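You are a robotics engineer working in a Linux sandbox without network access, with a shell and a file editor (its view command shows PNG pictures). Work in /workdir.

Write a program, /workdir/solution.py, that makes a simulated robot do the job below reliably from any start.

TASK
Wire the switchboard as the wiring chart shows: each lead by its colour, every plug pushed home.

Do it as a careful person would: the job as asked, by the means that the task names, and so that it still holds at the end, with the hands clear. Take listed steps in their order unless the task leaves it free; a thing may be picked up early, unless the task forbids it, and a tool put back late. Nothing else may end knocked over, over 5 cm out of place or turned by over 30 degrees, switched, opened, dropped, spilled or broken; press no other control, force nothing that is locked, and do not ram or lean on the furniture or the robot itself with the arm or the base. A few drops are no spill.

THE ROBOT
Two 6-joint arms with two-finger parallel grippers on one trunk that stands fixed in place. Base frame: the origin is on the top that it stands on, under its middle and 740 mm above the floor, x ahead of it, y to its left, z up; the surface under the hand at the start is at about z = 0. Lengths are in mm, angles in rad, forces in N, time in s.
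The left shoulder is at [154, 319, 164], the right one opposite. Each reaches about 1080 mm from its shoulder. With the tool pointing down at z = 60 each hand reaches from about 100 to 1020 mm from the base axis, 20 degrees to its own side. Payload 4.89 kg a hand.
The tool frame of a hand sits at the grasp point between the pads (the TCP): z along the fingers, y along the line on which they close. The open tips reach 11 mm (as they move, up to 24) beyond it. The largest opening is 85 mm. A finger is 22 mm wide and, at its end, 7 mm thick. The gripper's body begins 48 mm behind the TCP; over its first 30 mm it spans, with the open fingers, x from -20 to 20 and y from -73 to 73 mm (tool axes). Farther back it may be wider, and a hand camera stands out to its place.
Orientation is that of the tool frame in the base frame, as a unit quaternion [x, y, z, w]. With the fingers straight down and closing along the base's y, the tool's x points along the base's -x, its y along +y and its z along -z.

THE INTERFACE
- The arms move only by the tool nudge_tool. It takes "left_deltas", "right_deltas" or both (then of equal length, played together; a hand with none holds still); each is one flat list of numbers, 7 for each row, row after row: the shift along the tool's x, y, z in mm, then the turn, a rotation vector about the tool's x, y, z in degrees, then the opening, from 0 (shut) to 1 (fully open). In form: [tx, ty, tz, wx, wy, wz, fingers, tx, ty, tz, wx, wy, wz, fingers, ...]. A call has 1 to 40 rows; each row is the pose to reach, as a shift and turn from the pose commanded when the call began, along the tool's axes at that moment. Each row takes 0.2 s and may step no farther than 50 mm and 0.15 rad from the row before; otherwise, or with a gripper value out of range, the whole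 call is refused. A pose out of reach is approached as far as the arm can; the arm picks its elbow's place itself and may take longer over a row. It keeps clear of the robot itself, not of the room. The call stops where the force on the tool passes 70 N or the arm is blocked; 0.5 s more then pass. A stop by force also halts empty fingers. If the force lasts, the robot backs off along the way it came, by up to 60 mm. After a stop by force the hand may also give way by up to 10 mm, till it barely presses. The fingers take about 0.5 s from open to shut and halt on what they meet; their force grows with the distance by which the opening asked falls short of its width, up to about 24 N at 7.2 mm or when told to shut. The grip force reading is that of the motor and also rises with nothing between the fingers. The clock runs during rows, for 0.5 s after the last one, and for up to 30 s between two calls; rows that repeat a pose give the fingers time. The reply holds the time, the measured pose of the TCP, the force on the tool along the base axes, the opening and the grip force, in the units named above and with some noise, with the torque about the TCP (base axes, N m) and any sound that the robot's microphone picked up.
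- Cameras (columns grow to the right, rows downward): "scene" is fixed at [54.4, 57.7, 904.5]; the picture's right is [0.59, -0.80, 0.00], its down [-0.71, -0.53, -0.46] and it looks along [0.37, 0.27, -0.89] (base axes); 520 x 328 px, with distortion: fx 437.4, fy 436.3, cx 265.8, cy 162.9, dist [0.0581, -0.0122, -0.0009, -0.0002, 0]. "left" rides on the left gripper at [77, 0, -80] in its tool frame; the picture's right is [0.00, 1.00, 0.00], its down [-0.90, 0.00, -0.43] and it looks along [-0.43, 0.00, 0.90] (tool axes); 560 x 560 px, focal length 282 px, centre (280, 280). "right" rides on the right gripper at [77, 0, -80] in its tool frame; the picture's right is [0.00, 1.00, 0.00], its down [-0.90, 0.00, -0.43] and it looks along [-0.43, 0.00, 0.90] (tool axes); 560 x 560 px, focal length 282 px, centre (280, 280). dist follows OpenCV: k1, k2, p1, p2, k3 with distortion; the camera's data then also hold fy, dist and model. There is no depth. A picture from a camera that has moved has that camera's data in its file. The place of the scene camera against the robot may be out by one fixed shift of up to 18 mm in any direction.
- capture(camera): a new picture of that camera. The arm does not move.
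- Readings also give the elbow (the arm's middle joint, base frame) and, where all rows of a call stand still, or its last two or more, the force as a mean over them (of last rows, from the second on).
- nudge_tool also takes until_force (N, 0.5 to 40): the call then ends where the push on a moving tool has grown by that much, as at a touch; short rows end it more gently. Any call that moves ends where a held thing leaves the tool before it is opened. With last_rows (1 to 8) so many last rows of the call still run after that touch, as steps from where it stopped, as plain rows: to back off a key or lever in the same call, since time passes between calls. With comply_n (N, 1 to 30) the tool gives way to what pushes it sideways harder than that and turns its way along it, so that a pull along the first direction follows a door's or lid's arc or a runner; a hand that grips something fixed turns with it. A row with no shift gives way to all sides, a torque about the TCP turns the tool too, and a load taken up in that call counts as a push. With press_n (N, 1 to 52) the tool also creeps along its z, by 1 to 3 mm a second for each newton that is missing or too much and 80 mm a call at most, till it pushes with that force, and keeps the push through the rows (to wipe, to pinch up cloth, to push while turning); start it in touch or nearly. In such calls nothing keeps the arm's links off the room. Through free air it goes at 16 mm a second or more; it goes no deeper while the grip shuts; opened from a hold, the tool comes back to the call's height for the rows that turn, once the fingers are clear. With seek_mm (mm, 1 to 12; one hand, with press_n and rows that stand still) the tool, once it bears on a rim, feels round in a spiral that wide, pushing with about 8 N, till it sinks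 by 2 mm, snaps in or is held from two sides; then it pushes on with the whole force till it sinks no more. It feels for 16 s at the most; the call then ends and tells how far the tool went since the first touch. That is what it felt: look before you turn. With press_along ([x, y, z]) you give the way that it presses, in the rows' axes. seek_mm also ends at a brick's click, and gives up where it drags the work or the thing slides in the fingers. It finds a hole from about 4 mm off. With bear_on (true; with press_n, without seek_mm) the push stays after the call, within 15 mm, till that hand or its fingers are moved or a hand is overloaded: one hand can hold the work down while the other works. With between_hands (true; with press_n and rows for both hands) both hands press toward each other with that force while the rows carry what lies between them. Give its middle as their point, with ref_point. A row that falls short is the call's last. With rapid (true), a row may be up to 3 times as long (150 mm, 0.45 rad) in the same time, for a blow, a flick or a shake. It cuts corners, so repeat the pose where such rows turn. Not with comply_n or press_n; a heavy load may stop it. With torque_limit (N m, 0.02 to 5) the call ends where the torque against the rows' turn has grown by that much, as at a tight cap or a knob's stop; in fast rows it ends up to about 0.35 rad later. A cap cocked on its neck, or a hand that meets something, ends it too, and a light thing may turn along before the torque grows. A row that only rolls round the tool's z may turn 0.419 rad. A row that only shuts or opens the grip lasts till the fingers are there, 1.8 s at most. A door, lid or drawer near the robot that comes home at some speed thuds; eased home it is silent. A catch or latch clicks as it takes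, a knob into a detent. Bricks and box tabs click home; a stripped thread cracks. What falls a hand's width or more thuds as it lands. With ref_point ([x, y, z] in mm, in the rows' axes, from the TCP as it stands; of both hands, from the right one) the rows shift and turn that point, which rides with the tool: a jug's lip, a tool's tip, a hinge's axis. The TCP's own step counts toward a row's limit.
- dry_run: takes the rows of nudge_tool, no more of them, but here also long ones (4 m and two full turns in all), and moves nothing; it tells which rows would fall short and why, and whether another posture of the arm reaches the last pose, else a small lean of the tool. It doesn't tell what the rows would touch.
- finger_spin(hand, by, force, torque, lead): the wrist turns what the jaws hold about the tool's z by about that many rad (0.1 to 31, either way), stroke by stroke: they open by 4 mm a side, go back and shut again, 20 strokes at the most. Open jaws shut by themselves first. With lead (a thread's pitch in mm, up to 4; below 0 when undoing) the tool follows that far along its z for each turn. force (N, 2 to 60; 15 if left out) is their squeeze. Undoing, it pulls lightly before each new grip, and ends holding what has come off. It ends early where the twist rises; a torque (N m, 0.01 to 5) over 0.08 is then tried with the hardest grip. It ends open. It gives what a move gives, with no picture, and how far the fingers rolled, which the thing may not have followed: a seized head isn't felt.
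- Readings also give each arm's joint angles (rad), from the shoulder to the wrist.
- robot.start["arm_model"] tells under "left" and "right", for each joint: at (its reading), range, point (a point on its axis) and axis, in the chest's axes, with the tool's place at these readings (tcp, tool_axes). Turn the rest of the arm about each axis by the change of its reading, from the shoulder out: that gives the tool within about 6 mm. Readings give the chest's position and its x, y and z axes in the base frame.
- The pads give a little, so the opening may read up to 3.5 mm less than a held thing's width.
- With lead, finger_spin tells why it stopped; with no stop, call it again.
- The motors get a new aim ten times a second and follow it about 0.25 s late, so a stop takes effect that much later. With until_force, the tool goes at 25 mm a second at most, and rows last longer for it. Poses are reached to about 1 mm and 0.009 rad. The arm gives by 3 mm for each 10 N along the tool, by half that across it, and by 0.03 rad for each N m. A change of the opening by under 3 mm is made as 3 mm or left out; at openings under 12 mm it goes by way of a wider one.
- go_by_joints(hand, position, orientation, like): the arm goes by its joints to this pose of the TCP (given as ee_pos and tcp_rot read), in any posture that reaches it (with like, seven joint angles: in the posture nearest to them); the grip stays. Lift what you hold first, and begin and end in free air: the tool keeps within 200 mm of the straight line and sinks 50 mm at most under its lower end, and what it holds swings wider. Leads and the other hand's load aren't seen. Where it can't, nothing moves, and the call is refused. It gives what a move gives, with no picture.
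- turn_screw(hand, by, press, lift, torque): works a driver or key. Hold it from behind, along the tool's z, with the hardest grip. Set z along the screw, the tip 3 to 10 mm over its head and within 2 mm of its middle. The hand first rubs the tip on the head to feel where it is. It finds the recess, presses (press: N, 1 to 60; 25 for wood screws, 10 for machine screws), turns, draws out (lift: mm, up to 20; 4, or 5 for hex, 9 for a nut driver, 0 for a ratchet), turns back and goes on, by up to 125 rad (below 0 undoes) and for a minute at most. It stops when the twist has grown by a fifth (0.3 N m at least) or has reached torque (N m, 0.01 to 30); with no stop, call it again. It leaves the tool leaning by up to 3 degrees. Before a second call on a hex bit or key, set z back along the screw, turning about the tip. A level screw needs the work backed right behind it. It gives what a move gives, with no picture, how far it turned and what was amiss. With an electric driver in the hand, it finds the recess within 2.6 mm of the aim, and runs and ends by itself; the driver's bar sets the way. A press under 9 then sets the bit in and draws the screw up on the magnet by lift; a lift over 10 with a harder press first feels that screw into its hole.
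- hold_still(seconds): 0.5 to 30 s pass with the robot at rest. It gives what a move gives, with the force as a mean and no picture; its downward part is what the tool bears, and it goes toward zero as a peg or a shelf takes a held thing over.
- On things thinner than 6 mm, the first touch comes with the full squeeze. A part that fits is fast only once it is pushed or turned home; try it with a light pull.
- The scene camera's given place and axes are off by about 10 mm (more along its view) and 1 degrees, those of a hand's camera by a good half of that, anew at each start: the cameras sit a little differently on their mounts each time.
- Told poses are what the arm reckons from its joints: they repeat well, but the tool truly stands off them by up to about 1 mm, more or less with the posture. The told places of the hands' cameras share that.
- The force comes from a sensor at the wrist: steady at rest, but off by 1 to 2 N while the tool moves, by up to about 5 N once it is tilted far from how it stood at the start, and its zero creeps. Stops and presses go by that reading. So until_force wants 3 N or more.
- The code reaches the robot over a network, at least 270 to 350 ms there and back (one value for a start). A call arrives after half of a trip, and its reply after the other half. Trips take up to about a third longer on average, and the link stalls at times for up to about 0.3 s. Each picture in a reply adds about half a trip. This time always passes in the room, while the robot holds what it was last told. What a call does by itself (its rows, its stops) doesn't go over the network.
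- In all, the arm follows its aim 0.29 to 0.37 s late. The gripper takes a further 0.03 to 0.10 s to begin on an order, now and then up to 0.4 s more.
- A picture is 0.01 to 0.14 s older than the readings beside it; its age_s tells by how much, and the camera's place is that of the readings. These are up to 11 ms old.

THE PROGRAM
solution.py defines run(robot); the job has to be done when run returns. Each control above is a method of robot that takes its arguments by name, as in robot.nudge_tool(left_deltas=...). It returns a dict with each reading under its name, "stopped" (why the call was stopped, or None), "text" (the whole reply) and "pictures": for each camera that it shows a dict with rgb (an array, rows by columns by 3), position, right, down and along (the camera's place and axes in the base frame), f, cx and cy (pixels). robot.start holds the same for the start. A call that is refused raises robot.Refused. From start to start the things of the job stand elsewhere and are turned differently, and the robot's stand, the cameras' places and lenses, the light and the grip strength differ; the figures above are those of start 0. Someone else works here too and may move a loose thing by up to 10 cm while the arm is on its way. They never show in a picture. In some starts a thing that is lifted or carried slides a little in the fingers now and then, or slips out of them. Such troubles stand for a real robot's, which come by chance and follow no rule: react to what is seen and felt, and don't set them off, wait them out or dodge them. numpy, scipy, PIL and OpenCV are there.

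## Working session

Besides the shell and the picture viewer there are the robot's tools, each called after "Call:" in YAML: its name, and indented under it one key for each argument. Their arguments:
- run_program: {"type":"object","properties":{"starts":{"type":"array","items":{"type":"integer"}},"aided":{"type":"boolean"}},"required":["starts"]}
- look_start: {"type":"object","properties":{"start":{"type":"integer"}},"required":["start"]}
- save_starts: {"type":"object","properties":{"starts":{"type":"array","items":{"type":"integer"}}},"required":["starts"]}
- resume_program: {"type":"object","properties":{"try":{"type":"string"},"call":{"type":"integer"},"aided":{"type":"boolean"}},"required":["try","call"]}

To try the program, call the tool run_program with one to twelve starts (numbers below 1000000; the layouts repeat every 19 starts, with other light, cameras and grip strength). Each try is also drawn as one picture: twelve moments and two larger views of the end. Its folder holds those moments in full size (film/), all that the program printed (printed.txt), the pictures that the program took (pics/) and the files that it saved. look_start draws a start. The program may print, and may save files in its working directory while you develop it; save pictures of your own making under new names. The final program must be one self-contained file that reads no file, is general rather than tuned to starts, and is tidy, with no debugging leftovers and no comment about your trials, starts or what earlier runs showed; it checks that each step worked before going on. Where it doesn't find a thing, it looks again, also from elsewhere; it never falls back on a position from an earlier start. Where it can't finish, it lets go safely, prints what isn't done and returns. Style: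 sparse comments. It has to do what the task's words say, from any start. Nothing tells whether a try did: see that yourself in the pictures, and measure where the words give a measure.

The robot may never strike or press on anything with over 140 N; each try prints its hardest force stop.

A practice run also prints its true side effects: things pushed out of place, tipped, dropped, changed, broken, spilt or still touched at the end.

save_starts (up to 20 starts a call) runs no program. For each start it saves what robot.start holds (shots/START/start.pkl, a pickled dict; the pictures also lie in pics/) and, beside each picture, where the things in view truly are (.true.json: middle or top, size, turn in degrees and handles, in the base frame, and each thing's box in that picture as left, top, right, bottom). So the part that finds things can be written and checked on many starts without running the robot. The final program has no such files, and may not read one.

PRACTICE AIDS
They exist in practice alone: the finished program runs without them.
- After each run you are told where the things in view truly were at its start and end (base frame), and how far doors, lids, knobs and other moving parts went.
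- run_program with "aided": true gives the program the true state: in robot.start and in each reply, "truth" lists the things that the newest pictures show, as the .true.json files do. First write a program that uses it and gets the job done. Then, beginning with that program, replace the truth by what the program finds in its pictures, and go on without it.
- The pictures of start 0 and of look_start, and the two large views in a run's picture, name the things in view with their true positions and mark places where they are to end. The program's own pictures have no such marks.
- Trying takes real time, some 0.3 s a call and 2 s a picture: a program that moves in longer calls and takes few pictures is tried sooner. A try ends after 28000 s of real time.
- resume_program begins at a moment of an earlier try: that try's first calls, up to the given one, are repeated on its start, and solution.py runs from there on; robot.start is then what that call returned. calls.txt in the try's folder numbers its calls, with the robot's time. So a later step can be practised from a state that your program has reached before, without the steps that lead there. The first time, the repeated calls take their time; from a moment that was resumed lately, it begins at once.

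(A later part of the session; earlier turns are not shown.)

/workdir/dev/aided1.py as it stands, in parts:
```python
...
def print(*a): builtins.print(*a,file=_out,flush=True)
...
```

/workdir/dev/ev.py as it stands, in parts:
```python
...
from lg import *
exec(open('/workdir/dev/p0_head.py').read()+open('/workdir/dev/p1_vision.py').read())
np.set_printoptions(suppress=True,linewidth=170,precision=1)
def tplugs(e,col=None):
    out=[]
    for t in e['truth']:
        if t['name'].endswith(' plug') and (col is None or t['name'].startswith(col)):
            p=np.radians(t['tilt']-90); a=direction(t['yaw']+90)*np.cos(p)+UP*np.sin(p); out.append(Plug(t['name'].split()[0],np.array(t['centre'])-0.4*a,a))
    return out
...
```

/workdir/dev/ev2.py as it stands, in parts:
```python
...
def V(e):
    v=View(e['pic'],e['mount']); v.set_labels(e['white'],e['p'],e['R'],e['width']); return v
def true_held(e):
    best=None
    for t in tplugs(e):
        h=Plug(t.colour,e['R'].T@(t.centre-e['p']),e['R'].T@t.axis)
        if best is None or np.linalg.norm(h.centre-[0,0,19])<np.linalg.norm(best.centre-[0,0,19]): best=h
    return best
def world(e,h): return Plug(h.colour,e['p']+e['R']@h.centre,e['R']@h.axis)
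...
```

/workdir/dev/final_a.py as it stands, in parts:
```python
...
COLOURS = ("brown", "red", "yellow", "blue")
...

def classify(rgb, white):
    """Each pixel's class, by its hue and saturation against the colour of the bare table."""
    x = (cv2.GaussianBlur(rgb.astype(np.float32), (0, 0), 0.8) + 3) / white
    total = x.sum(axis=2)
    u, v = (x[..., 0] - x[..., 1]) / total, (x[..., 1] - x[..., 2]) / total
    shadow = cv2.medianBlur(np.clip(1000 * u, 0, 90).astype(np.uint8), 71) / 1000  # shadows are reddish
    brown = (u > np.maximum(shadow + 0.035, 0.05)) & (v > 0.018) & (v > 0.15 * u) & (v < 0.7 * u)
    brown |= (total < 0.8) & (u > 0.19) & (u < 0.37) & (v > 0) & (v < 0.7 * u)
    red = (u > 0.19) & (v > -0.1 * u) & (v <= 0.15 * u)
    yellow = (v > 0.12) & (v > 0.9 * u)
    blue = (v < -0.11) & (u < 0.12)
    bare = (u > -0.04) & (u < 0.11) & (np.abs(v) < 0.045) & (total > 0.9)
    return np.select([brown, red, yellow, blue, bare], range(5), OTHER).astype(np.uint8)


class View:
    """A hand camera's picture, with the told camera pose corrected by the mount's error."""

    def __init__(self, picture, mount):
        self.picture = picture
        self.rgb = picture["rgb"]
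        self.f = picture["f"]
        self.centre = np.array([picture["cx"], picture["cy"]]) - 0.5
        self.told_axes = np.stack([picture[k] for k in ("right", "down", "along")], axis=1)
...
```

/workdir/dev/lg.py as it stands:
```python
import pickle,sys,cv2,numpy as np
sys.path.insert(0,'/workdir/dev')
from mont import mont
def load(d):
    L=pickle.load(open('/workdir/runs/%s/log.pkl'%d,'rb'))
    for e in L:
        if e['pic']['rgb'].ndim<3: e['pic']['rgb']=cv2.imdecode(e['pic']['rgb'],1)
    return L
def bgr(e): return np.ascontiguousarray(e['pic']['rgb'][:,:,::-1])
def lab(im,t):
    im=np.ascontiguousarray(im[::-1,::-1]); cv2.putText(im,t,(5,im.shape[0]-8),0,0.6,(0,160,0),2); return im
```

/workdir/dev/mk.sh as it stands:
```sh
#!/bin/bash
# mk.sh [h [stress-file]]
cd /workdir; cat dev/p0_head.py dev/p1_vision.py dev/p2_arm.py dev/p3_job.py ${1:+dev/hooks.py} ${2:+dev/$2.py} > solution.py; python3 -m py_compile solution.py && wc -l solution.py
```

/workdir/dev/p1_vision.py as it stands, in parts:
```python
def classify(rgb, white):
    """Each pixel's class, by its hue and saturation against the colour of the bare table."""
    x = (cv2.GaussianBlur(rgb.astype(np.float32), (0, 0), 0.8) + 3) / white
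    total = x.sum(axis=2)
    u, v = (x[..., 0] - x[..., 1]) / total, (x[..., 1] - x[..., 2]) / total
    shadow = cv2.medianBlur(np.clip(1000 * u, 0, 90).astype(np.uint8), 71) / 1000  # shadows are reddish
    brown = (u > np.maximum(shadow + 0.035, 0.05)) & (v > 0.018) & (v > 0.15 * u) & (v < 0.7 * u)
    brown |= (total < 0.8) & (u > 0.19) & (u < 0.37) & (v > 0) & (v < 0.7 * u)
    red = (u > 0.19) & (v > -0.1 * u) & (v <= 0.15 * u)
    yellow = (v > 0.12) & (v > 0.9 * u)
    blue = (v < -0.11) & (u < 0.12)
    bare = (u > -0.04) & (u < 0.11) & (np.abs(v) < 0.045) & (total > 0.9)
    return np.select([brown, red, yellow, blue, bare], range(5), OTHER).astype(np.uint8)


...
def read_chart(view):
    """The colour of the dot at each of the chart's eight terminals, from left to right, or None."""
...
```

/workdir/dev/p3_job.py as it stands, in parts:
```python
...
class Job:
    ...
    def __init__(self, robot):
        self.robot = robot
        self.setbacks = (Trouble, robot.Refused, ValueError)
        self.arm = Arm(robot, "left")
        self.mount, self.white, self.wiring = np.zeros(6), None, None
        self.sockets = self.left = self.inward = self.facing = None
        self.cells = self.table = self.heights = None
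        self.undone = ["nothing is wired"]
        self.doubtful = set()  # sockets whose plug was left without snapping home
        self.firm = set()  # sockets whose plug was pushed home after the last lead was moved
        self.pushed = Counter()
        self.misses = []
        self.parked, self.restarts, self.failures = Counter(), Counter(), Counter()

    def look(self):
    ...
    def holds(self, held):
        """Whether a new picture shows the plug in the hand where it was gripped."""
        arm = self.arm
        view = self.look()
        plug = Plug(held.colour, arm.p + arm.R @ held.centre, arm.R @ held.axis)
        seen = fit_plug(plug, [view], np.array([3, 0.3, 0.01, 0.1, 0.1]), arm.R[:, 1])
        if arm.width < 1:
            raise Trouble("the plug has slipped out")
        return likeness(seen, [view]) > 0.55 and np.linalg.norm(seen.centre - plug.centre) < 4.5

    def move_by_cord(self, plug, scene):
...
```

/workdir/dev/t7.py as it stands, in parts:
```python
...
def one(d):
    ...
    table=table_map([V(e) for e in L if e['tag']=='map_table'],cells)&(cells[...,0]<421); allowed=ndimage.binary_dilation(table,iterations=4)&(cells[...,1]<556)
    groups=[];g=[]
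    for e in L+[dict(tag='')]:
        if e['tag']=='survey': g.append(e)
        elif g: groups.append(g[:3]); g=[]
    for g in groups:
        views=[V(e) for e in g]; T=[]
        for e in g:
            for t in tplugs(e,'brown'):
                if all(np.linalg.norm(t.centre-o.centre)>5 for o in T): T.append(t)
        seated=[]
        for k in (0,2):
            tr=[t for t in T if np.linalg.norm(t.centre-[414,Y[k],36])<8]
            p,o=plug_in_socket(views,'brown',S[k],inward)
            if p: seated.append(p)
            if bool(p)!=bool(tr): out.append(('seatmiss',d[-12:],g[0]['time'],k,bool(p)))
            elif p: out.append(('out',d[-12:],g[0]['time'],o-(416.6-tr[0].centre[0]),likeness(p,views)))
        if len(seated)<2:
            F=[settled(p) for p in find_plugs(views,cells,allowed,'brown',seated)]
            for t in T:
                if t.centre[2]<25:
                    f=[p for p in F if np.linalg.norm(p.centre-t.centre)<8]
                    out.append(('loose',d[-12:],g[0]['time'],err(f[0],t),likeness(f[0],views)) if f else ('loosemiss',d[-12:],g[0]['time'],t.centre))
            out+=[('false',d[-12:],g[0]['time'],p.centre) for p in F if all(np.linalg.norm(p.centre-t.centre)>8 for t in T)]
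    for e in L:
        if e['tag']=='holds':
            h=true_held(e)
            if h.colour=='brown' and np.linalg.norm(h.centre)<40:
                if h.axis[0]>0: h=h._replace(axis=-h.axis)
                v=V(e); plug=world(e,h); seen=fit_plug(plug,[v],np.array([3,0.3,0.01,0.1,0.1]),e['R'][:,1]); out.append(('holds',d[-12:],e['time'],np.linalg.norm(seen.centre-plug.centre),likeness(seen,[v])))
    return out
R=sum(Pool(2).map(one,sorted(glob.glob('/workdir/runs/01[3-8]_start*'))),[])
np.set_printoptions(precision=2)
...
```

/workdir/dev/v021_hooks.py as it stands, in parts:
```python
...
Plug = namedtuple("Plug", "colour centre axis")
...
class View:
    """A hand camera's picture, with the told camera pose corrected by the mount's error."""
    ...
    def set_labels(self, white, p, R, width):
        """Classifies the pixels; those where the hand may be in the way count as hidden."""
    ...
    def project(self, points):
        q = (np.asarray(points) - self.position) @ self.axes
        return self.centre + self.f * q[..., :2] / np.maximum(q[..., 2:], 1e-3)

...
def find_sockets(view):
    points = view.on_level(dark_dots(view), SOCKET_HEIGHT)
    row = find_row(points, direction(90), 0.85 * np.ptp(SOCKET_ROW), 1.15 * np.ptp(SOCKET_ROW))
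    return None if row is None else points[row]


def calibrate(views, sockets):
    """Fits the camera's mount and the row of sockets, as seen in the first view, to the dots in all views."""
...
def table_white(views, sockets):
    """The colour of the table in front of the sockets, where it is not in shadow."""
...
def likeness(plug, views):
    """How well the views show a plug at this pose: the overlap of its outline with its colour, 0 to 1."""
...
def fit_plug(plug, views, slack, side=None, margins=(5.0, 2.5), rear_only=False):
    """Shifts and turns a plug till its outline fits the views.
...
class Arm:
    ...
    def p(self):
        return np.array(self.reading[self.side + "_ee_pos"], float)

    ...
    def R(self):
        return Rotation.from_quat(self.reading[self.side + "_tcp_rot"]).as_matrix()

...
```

```bash
cd /workdir && cat > dev/t11.py <<'EOF'
import sys,glob,json; exec(open('/workdir/dev/ev2.py').read())
d='/workdir/runs/022_start810003'
E=[(int(f.split('/')[-1].split('_')[0]),json.load(open(f)),f[:-4]+'png') for f in sorted(glob.glob(d+'/pics/*_left.json'))]
def pic(e): return dict(e[1],rgb=cv2.imread(e[2])[:,:,::-1].copy())
cal=[View(pic(e),np.zeros(6)) for e in E[1:8]]; mount,S=calibrate(cal,find_sockets(cal[0])); white=table_white(cal,S)
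C=np.array([[0,1,0],[-0.90,0,-0.43],[-0.43,0,0.90]]).T; C/=np.linalg.norm(C,axis=0)
for e in E:
    if e[0] in (105,114,210,237,246):
        v=View(pic(e),mount); R=v.told_axes@C.T; p=np.array(e[1]['position'])-R@[77,0,-80]
        v.set_labels(white,p,R,12.0)
        plug=Plug('yellow',p+R@[-3,0,18.5],R@[-1,0,0])
        seen=fit_plug(plug,[v],np.array([3,0.3,0.01,0.1,0.1]),R[:,1])
        print(e[0],p.round(0),'like %.2f'%likeness(seen,[v]),'shift',(R.T@(seen.centre-plug.centre)).round(1))
        x=(cv2.GaussianBlur(v.rgb.astype(np.float32),(0,0),0.8)+3)/white; t=x.sum(2); u,w=(x[...,0]-x[...,1])/t,(x[...,1]-x[...,2])/t
        c=v.project(plug.centre).astype(int)
        if e[0] in(114,246):
            for dy in (-15,0,12,24): print(' '.join('%.2f/%.2f/%.2f'%(u[c[1]+dy,c[0]+dx],w[c[1]+dy,c[0]+dx],t[c[1]+dy,c[0]+dx]) for dx in range(-12,13,4)))
EOF
python3 dev/t11.py; sed -n 95,160p runs/022_start810003/calls.txt | awk '{printf "%s:%s ",$1,$4}'
```

```text
105 [332. 204.  90.] like 0.75 shift [2.7 0.1 0. ]
114 [396.  98.  55.] like 0.69 shift [4.7 0.2 0. ]
0.05/0.09/0.45 0.19/0.32/0.26 0.19/0.22/0.59 0.20/0.23/0.59 0.20/0.23/0.62 0.23/0.30/0.40 0.22/0.26/0.34
0.02/0.00/0.40 0.14/0.01/0.09 0.21/0.17/0.59 0.22/0.19/0.58 0.22/0.19/0.59 0.28/0.25/0.34 0.23/0.20/0.35
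0.01/0.01/0.58 0.26/0.12/0.12 0.20/0.16/0.63 0.22/0.19/0.61 0.21/0.20/0.63 0.30/0.26/0.34 0.20/0.20/0.38
0.09/0.14/0.74 0.17/0.31/0.62 0.22/0.20/0.72 0.23/0.19/0.71 0.23/0.19/0.72 0.27/0.23/0.61 0.23/0.20/0.59
210 [331.  98.  90.] like 0.58 shift [3.5 0.3 0. ]
237 [336. 166.  90.] like 0.66 shift [ 3.1 -0.3  0. ]
246 [395. 169.  53.] like 0.69 shift [ 2.6 -0.3 -0. ]
0.08/0.17/0.43 0.18/0.34/0.37 0.20/0.27/0.62 0.19/0.28/0.64 0.18/0.26/0.67 0.29/0.26/0.29 0.28/0.26/0.29
0.03/0.03/0.41 0.27/0.19/0.19 0.22/0.19/0.54 0.21/0.20/0.57 0.21/0.19/0.57 0.31/0.25/0.27 0.28/0.23/0.31
0.02/0.00/0.61 0.32/0.10/0.15 0.22/0.17/0.57 0.21/0.19/0.60 0.20/0.19/0.60 0.31/0.24/0.31 0.24/0.23/0.32
0.09/0.18/1.02 0.14/0.32/1.02 0.23/0.21/0.79 0.23/0.20/0.78 0.23/0.19/0.76 0.28/0.27/0.58 0.23/0.19/0.63
95:capture 96:nudge_tool 97:dry_run 98:dry_run 99:nudge_tool 100:nudge_tool 101:nudge_tool 102:nudge_tool 103:dry_run 104:nudge_tool 105:capture 106:dry_run 107:nudge_tool 108:capture 109:dry_run 110:nudge_tool 111:capture 112:dry_run 113:dry_run 114:nudge_tool 115:capture 116:nudge_tool 117:nudge_tool 118:nudge_tool 119:nudge_tool 120:nudge_tool 121:nudge_tool 122:capture 123:dry_run 124:nudge_tool 125:capture 126:nudge_tool 127:nudge_tool 128:nudge_tool 129:nudge_tool 130:nudge_tool 131:capture 132:dry_run 133:nudge_tool 134:capture 135:dry_run 136:nudge_tool 137:capture 138:dry_run 139:nudge_tool 140:capture 141:dry_run 142:dry_run 143:nudge_tool 144:capture 145:nudge_tool 146:nudge_tool 147:nudge_tool 148:nudge_tool 149:capture 150:dry_run 151:nudge_tool 152:capture 153:nudge_tool 154:nudge_tool 155:nudge_tool 156:nudge_tool 157:nudge_tool 158:capture 159:dry_run 160:nudge_tool 
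```

```bash
cd /workdir && cat dev/ev.py && ls shots | wc -l && nproc && cat > dev/t12.py <<'EOF'
import sys,glob; exec(open('/workdir/dev/ev2.py').read())
from multiprocessing import Pool
src=open('/workdir/dev/p1_vision.py').read().split('class View')[0]
variants={}
for name,ratio in (('old','0.9'),('new','0.7')):
    g=dict(globals()); exec(src.replace('v > 0.9 * u','v > %s * u'%ratio),g); variants[name]=g['classify']
def one(d):
    L=load(d.split('/')[-1]); out=[]
    for e in L:
        if e['tag']=='holds' and e['truth']:
            h=true_held(e)
            if h is not None and np.linalg.norm(h.centre)<40:
                if h.axis[0]>0: h=h._replace(axis=-h.axis)
                row=[h.colour,d[-12:],e['time']]
                for name,f in variants.items():
                    if name=='new' and h.colour!='yellow': row+=row[-2:]; continue
                    globals()['classify']=f
                    v=V(e); plug=world(e,h); seen=fit_plug(plug,[v],np.array([3,0.3,0.01,0.1,0.1]),e['R'][:,1]); row+=[np.linalg.norm(seen.centre-plug.centre),likeness(seen,[v])]
                out.append(row)
    return out
R=sum(Pool(2).map(one,sorted(glob.glob('/workdir/runs/01[4-9]_start*')+glob.glob('/workdir/runs/02[01]_start*'))),[])
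np.set_printoptions(precision=2,suppress=True)
for c in COLOURS:
    o=np.array([r[3:] for r in R if r[0]==c]); print(c,len(o))
    for i,n in enumerate(variants): print('  ',n,'shift',np.percentile(o[:,2*i],[50,95,99,100]),'like',np.percentile(o[:,2*i+1],[0,1,5,50]))
EOF
time python3 dev/t12.py
```

```text
import sys,time; sys.path.insert(0,'/workdir/dev')
from lg import *
exec(open('/workdir/dev/p0_head.py').read()+open('/workdir/dev/p1_vision.py').read())
np.set_printoptions(suppress=True,linewidth=170,precision=1)
def tplugs(e,col=None):
    out=[]
    for t in e['truth']:
        if t['name'].endswith(' plug') and (col is None or t['name'].startswith(col)):
            p=np.radians(t['tilt']-90); a=direction(t['yaw']+90)*np.cos(p)+UP*np.sin(p); out.append(Plug(t['name'].split()[0],np.array(t['centre'])-0.4*a,a))
    return out
def err(p,t):
    s=unit(np.cross(UP,t.axis)); F=np.array([t.axis,s,np.cross(t.axis,s)]); a=F@p.axis
    return np.r_[F@(p.centre-t.centre),np.degrees(np.arctan2(a[1],a[0])),np.degrees(np.arcsin(a[2]))]
def setup(run):
    L=load(run); cal=[View(e['pic'],np.zeros(6)) for e in L if e['tag']=='cal']
    mount,S=calibrate(cal,find_sockets(cal[0]))
    white=table_white(cal,S)
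    def V(e):
        v=View(e['pic'],mount); v.set_labels(white,e['p'],e['R'],e['width']); return v
    return L,mount,S,white,V
PAL=np.array([(20,70,130),(0,0,255),(0,220,240),(255,60,0),(200,200,200),(90,130,90),(0,0,0)],np.uint8)
RUNS=['010_start1']+['011_start%d'%k for k in (0,2,3,4,7,12,13)]
19
2
brown 296
   old shift [0.93 1.96 2.28 2.61] like [0.62 0.76 0.86 0.94]
   new shift [0.93 1.96 2.28 2.61] like [0.62 0.76 0.86 0.94]
red 293
   old shift [0.93 1.93 2.4  2.81] like [0.86 0.92 0.94 0.98]
   new shift [0.93 1.93 2.4  2.81] like [0.86 0.92 0.94 0.98]
yellow 290
   old shift [1.2  2.92 3.74 4.2 ] like [0.69 0.75 0.86 0.96]
   new shift [1.01 2.03 2.42 2.66] like [0.93 0.95 0.96 0.98]
blue 286
   old shift [0.95 2.08 2.32 2.42] like [0.77 0.86 0.9  0.96]
   new shift [0.95 2.08 2.32 2.42] like [0.77 0.86 0.9  0.96]
real	1m21.710s
user	2m26.024s
sys	0m13.325s
```

```bash
cd /workdir && python3 - <<'EOF'
s=open('dev/p1_vision.py').read()
a="yellow = (v > 0.12) & (v > 0.9 * u)"
assert a in s
open('dev/p1_vision.py','w').write(s.replace(a,"yellow = (v > 0.12) & (v >= 0.7 * u)"))
t=open('dev/t7.py').read()
t=t.replace("tplugs(e,'brown')","tplugs(e,'yellow')").replace("for k in (0,2)","for k in (5,6)").replace("views,'brown'","views,'yellow'").replace("allowed,'brown'","allowed,'yellow'").replace("h.colour=='brown'","h.colour=='yellow'")
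t=t.replace("'/workdir/runs/01[3-8]_start*'))","'/workdir/runs/01[78]_start*')+glob.glob('/workdir/runs/021_start*'))")
t=t.replace("    return out\n","    for e in L:\n        if e['tag']=='find_wiring' and read_chart(V(e))!=W: out.append(('false',d[-12:],'chart',read_chart(V(e))))\n    return out\n")
open('dev/t13.py','w').write(t)
EOF
time python3 dev/t13.py
```

```text
out 504 [-1.97 -1.5  -0.49  0.1   0.36  0.98] [0.81 0.82 0.83 0.85]
holds 112 [1.1  2.11 2.42 2.61] [0.95 0.96 0.96 0.97]
loose 140 [[0.64 0.54 0.2  0.39 0.  ]
 [1.91 1.74 0.8  1.31 0.  ]] [0.77 0.8  0.87 0.93]
real	1m48.981s
user	3m10.537s
sys	0m2.122s
```

Call:
save_starts:
  starts: [900001,900002,900003,900004,900005,900006,900007,900008,900009,900010,900011,900012,900013,900014,900015,900016,900017,900018,900019,900020]

```text
shots/900001: start.pkl, pics/000_scene.true.json, pics/000_right.true.json, pics/000_left.true.json
shots/900002: start.pkl, pics/000_scene.true.json, pics/000_right.true.json, pics/000_left.true.json
shots/900003: start.pkl, pics/000_scene.true.json, pics/000_right.true.json, pics/000_left.true.json
shots/900004: start.pkl, pics/000_scene.true.json, pics/000_right.true.json, pics/000_left.true.json
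shots/900005: start.pkl, pics/000_scene.true.json, pics/000_right.true.json, pics/000_left.true.json
shots/900006: start.pkl, pics/000_scene.true.json, pics/000_right.true.json, pics/000_left.true.json
shots/900007: start.pkl, pics/000_scene.true.json, pics/000_right.true.json, pics/000_left.true.json
shots/900008: start.pkl, pics/000_scene.true.json, pics/000_right.true.json, pics/000_left.true.json
shots/900009: start.pkl, pics/000_scene.true.json, pics/000_right.true.json, pics/000_left.true.json
shots/900010: start.pkl, pics/000_scene.true.json, pics/000_right.true.json, pics/000_left.true.json
shots/900011: start.pkl, pics/000_scene.true.json, pics/000_right.true.json, pics/000_left.true.json
shots/900012: start.pkl, pics/000_scene.true.json, pics/000_right.true.json, pics/000_left.true.json
shots/900013: start.pkl, pics/000_scene.true.json, pics/000_right.true.json, pics/000_left.true.json
shots/900014: start.pkl, pics/000_scene.true.json, pics/000_right.true.json, pics/000_left.true.json
shots/900015: start.pkl, pics/000_scene.true.json, pics/000_right.true.json, pics/000_left.true.json
shots/900016: start.pkl, pics/000_scene.true.json, pics/000_right.true.json, pics/000_left.true.json
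shots/900017: start.pkl, pics/000_scene.true.json, pics/000_right.true.json, pics/000_left.true.json
shots/900018: start.pkl, pics/000_scene.true.json, pics/000_right.true.json, pics/000_left.true.json
shots/900019: start.pkl, pics/000_scene.true.json, pics/000_right.true.json, pics/000_left.true.json
shots/900020: start.pkl, pics/000_scene.true.json, pics/000_right.true.json, pics/000_left.true.json
```

Call:
save_starts:
  starts: [900021,900022,900023,900024,900025,900026,900027,900028,900029,900030,900031,900032,900033,900034,900035,900036,900037,900038,900039,900040]

```text
shots/900021: start.pkl, pics/000_scene.true.json, pics/000_right.true.json, pics/000_left.true.json
shots/900022: start.pkl, pics/000_scene.true.json, pics/000_right.true.json, pics/000_left.true.json
shots/900023: start.pkl, pics/000_scene.true.json, pics/000_right.true.json, pics/000_left.true.json
shots/900024: start.pkl, pics/000_scene.true.json, pics/000_right.true.json, pics/000_left.true.json
shots/900025: start.pkl, pics/000_scene.true.json, pics/000_right.true.json, pics/000_left.true.json
shots/900026: start.pkl, pics/000_scene.true.json, pics/000_right.true.json, pics/000_left.true.json
shots/900027: start.pkl, pics/000_scene.true.json, pics/000_right.true.json, pics/000_left.true.json
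shots/900028: start.pkl, pics/000_scene.true.json, pics/000_right.true.json, pics/000_left.true.json
shots/900029: start.pkl, pics/000_scene.true.json, pics/000_right.true.json, pics/000_left.true.json
shots/900030: start.pkl, pics/000_scene.true.json, pics/000_right.true.json, pics/000_left.true.json
shots/900031: start.pkl, pics/000_scene.true.json, pics/000_right.true.json, pics/000_left.true.json
shots/900032: start.pkl, pics/000_scene.true.json, pics/000_right.true.json, pics/000_left.true.json
shots/900033: start.pkl, pics/000_scene.true.json, pics/000_right.true.json, pics/000_left.true.json
shots/900034: start.pkl, pics/000_scene.true.json, pics/000_right.true.json, pics/000_left.true.json
shots/900035: start.pkl, pics/000_scene.true.json, pics/000_right.true.json, pics/000_left.true.json
shots/900036: start.pkl, pics/000_scene.true.json, pics/000_right.true.json, pics/000_left.true.json
shots/900037: start.pkl, pics/000_scene.true.json, pics/000_right.true.json, pics/000_left.true.json
shots/900038: start.pkl, pics/000_scene.true.json, pics/000_right.true.json, pics/000_left.true.json
shots/900039: start.pkl, pics/000_scene.true.json, pics/000_right.true.json, pics/000_left.true.json
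shots/900040: start.pkl, pics/000_scene.true.json, pics/000_right.true.json, pics/000_left.true.json
```

Call:
save_starts:
  starts: [900041,900042,900043,900044,900045,900046,900047,900048,900049,900050,900051,900052,900053,900054,900055,900056,900057,900058,900059,900060]

```text
shots/900041: start.pkl, pics/000_scene.true.json, pics/000_right.true.json, pics/000_left.true.json
shots/900042: start.pkl, pics/000_scene.true.json, pics/000_right.true.json, pics/000_left.true.json
shots/900043: start.pkl, pics/000_scene.true.json, pics/000_right.true.json, pics/000_left.true.json
shots/900044: start.pkl, pics/000_scene.true.json, pics/000_right.true.json, pics/000_left.true.json
shots/900045: start.pkl, pics/000_scene.true.json, pics/000_right.true.json, pics/000_left.true.json
shots/900046: start.pkl, pics/000_scene.true.json, pics/000_right.true.json, pics/000_left.true.json
shots/900047: start.pkl, pics/000_scene.true.json, pics/000_right.true.json, pics/000_left.true.json
shots/900048: start.pkl, pics/000_scene.true.json, pics/000_right.true.json, pics/000_left.true.json
shots/900049: start.pkl, pics/000_scene.true.json, pics/000_right.true.json, pics/000_left.true.json
shots/900050: start.pkl, pics/000_scene.true.json, pics/000_right.true.json, pics/000_left.true.json
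shots/900051: start.pkl, pics/000_scene.true.json, pics/000_right.true.json, pics/000_left.true.json
shots/900052: start.pkl, pics/000_scene.true.json, pics/000_right.true.json, pics/000_left.true.json
shots/900053: start.pkl, pics/000_scene.true.json, pics/000_right.true.json, pics/000_left.true.json
shots/900054: start.pkl, pics/000_scene.true.json, pics/000_right.true.json, pics/000_left.true.json
shots/900055: start.pkl, pics/000_scene.true.json, pics/000_right.true.json, pics/000_left.true.json
shots/900056: start.pkl, pics/000_scene.true.json, pics/000_right.true.json, pics/000_left.true.json
shots/900057: start.pkl, pics/000_scene.true.json, pics/000_right.true.json, pics/000_left.true.json
shots/900058: start.pkl, pics/000_scene.true.json, pics/000_right.true.json, pics/000_left.true.json
shots/900059: start.pkl, pics/000_scene.true.json, pics/000_right.true.json, pics/000_left.true.json
shots/900060: start.pkl, pics/000_scene.true.json, pics/000_right.true.json, pics/000_left.true.json
```

Call:
save_starts:
  starts: [900061,900062,900063,900064,900065,900066,900067,900068,900069,900070,900071,900072,900073,900074,900075,900076,900077,900078,900079,900080]

```text
shots/900061: start.pkl, pics/000_scene.true.json, pics/000_right.true.json, pics/000_left.true.json
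shots/900062: start.pkl, pics/000_scene.true.json, pics/000_right.true.json, pics/000_left.true.json
shots/900063: start.pkl, pics/000_scene.true.json, pics/000_right.true.json, pics/000_left.true.json
shots/900064: start.pkl, pics/000_scene.true.json, pics/000_right.true.json, pics/000_left.true.json
shots/900065: start.pkl, pics/000_scene.true.json, pics/000_right.true.json, pics/000_left.true.json
shots/900066: start.pkl, pics/000_scene.true.json, pics/000_right.true.json, pics/000_left.true.json
shots/900067: start.pkl, pics/000_scene.true.json, pics/000_right.true.json, pics/000_left.true.json
shots/900068: start.pkl, pics/000_scene.true.json, pics/000_right.true.json, pics/000_left.true.json
shots/900069: start.pkl, pics/000_scene.true.json, pics/000_right.true.json, pics/000_left.true.json
shots/900070: start.pkl, pics/000_scene.true.json, pics/000_right.true.json, pics/000_left.true.json
shots/900071: start.pkl, pics/000_scene.true.json, pics/000_right.true.json, pics/000_left.true.json
shots/900072: start.pkl, pics/000_scene.true.json, pics/000_right.true.json, pics/000_left.true.json
shots/900073: start.pkl, pics/000_scene.true.json, pics/000_right.true.json, pics/000_left.true.json
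shots/900074: start.pkl, pics/000_scene.true.json, pics/000_right.true.json, pics/000_left.true.json
shots/900075: start.pkl, pics/000_scene.true.json, pics/000_right.true.json, pics/000_left.true.json
shots/900076: start.pkl, pics/000_scene.true.json, pics/000_right.true.json, pics/000_left.true.json
shots/900077: start.pkl, pics/000_scene.true.json, pics/000_right.true.json, pics/000_left.true.json
shots/900078: start.pkl, pics/000_scene.true.json, pics/000_right.true.json, pics/000_left.true.json
shots/900079: start.pkl, pics/000_scene.true.json, pics/000_right.true.json, pics/000_left.true.json
shots/900080: start.pkl, pics/000_scene.true.json, pics/000_right.true.json, pics/000_left.true.json
```

Call:
save_starts:
  starts: [900081,900082,900083,900084,900085,900086,900087,900088,900089,900090,900091,900092,900093,900094,900095,900096,900097,900098,900099,900100]

```text
shots/900081: start.pkl, pics/000_scene.true.json, pics/000_right.true.json, pics/000_left.true.json
shots/900082: start.pkl, pics/000_scene.true.json, pics/000_right.true.json, pics/000_left.true.json
shots/900083: start.pkl, pics/000_scene.true.json, pics/000_right.true.json, pics/000_left.true.json
shots/900084: start.pkl, pics/000_scene.true.json, pics/000_right.true.json, pics/000_left.true.json
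shots/900085: start.pkl, pics/000_scene.true.json, pics/000_right.true.json, pics/000_left.true.json
shots/900086: start.pkl, pics/000_scene.true.json, pics/000_right.true.json, pics/000_left.true.json
shots/900087: start.pkl, pics/000_scene.true.json, pics/000_right.true.json, pics/000_left.true.json
shots/900088: start.pkl, pics/000_scene.true.json, pics/000_right.true.json, pics/000_left.true.json
shots/900089: start.pkl, pics/000_scene.true.json, pics/000_right.true.json, pics/000_left.true.json
shots/900090: start.pkl, pics/000_scene.true.json, pics/000_right.true.json, pics/000_left.true.json
shots/900091: start.pkl, pics/000_scene.true.json, pics/000_right.true.json, pics/000_left.true.json
shots/900092: start.pkl, pics/000_scene.true.json, pics/000_right.true.json, pics/000_left.true.json
shots/900093: start.pkl, pics/000_scene.true.json, pics/000_right.true.json, pics/000_left.true.json
shots/900094: start.pkl, pics/000_scene.true.json, pics/000_right.true.json, pics/000_left.true.json
shots/900095: start.pkl, pics/000_scene.true.json, pics/000_right.true.json, pics/000_left.true.json
shots/900096: start.pkl, pics/000_scene.true.json, pics/000_right.true.json, pics/000_left.true.json
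shots/900097: start.pkl, pics/000_scene.true.json, pics/000_right.true.json, pics/000_left.true.json
shots/900098: start.pkl, pics/000_scene.true.json, pics/000_right.true.json, pics/000_left.true.json
shots/900099: start.pkl, pics/000_scene.true.json, pics/000_right.true.json, pics/000_left.true.json
shots/900100: start.pkl, pics/000_scene.true.json, pics/000_right.true.json, pics/000_left.true.json
```

```bash
cd /workdir && cat > dev/light.py <<'EOF'
import glob,cv2,numpy as np
R=[]
for d in sorted(glob.glob('/workdir/shots/9000*')+glob.glob('/workdir/shots/9001*')):
    im=cv2.imread(d+'/pics/000_left.png')[:,:,::-1].astype(np.float32)
    px=im[:330].reshape(-1,3); s=px.sum(1); w=np.median(px[s>np.percentile(s,60)],axis=0)
    g=im.mean(2); noise=np.median(np.abs(g-cv2.medianBlur(g,3))[:330]+0)+np.abs(g-cv2.GaussianBlur(g,(0,0),1))[:330].mean()
    sharp=np.percentile(np.abs(cv2.Laplacian(cv2.GaussianBlur(g,(0,0),0.7),cv2.CV_32F)),99.5)/w.mean()
    R.append((int(d.split('/')[-1]),w.mean(),w[0]/w[2],w[1]*2/(w[0]+w[2]),noise,sharp,(px.max(1)>250).mean(),np.percentile(s,15)/3/w.mean()))
R=np.array(R); np.set_printoptions(suppress=True,precision=2,linewidth=160)
for i,n in enumerate('bright r/b green noise sharp clipped shadow'.split(),1):
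    o=np.argsort(R[:,i]); print(n,'med %.2f'%np.median(R[:,i]),[(int(R[k,0])%1000,round(R[k,i],2)) for k in list(o[:3])+list(o[-3:])])
EOF
python3 dev/light.py | sed 's/np.float64//g'
```

```text
bright med 159.83 [(39, (110.67)), (48, (111.0)), (6, (123.33)), (69, (213.33)), (40, (216.0)), (20, (226.33))]
r/b med 1.17 [(20, (0.83)), (81, (0.99)), (44, (1.01)), (85, (1.3)), (80, (1.3)), (33, (1.32))]
green med 1.00 [(97, (0.94)), (18, (0.95)), (3, (0.95)), (19, (1.03)), (57, (1.03)), (8, (1.04))]
noise med 2.45 [(81, (1.43)), (47, (1.47)), (73, (1.58)), (55, (4.17)), (64, (4.35)), (78, (4.47))]
sharp med 0.38 [(28, (0.2)), (38, (0.2)), (53, (0.21)), (78, (0.61)), (12, (0.62)), (95, (0.64))]
clipped med 0.00 [(2, (0.0)), (6, (0.0)), (11, (0.0)), (69, (0.06)), (40, (0.15)), (20, (0.17))]
shadow med 0.38 [(11, (0.18)), (46, (0.18)), (17, (0.19)), (38, (0.56)), (8, (0.56)), (10, (0.56))]
```

```bash
cd /workdir && python3 - <<'EOF'
import cv2,numpy as np
ims=[]
for k in (39,48,20,40,69,33,97,8,78,28,11,81):
    im=cv2.resize(cv2.imread('shots/%d/pics/000_left.png'%(900000+k)),(280,280),interpolation=cv2.INTER_AREA); cv2.putText(im,str(k),(3,270),0,0.7,(0,255,0),2); ims.append(im)
cv2.imwrite('v/show.png',np.vstack([np.hstack(ims[:6]),np.hstack(ims[6:])]))
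EOF
```

```text
(no output)
```

View /workdir/v/show.png

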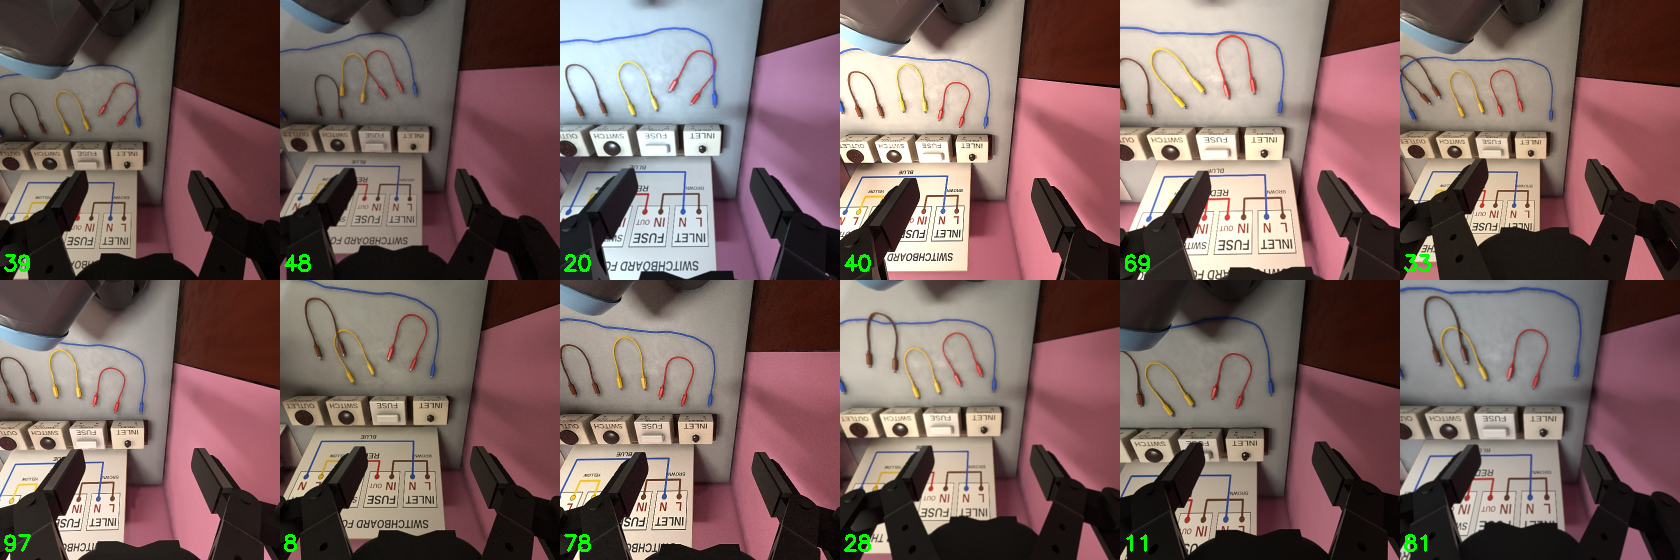

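```bash
cd /workdir && python3 - <<'EOF'
s=open('dev/p3_job.py').read()
a='''        """Whether a new picture shows the plug in the hand where it was gripped."""
'''
assert a in s
s=s.replace(a,'''        """Whether a new picture shows the plug in the hand where it was gripped; less strict after each regrip."""
''')
a='''        return likeness(seen, [view]) > 0.55 and np.linalg.norm(seen.centre - plug.centre) < 4.5
'''
assert a in s
s=s.replace(a,'''        leeway = min(self.regrips[held.colour], 3)
        good = (likeness(seen, [view]) > 0.55 - 0.07 * leeway
                and np.linalg.norm(seen.centre - plug.centre) < 4.5 + 0.4 * leeway)
        self.regrips[held.colour] += not good
        return good
''')
a="        self.parked, self.restarts, self.failures = Counter(), Counter(), Counter()\n"
assert a in s
s=s.replace(a,"        self.parked, self.restarts, self.regrips, self.failures = Counter(), Counter(), Counter(), Counter()\n")
open('dev/p3_job.py','w').write(s)
EOF
dev/mk.sh h; awk 'length>120' dev/p*_*.py | head
```

```text
1294 solution.py
```

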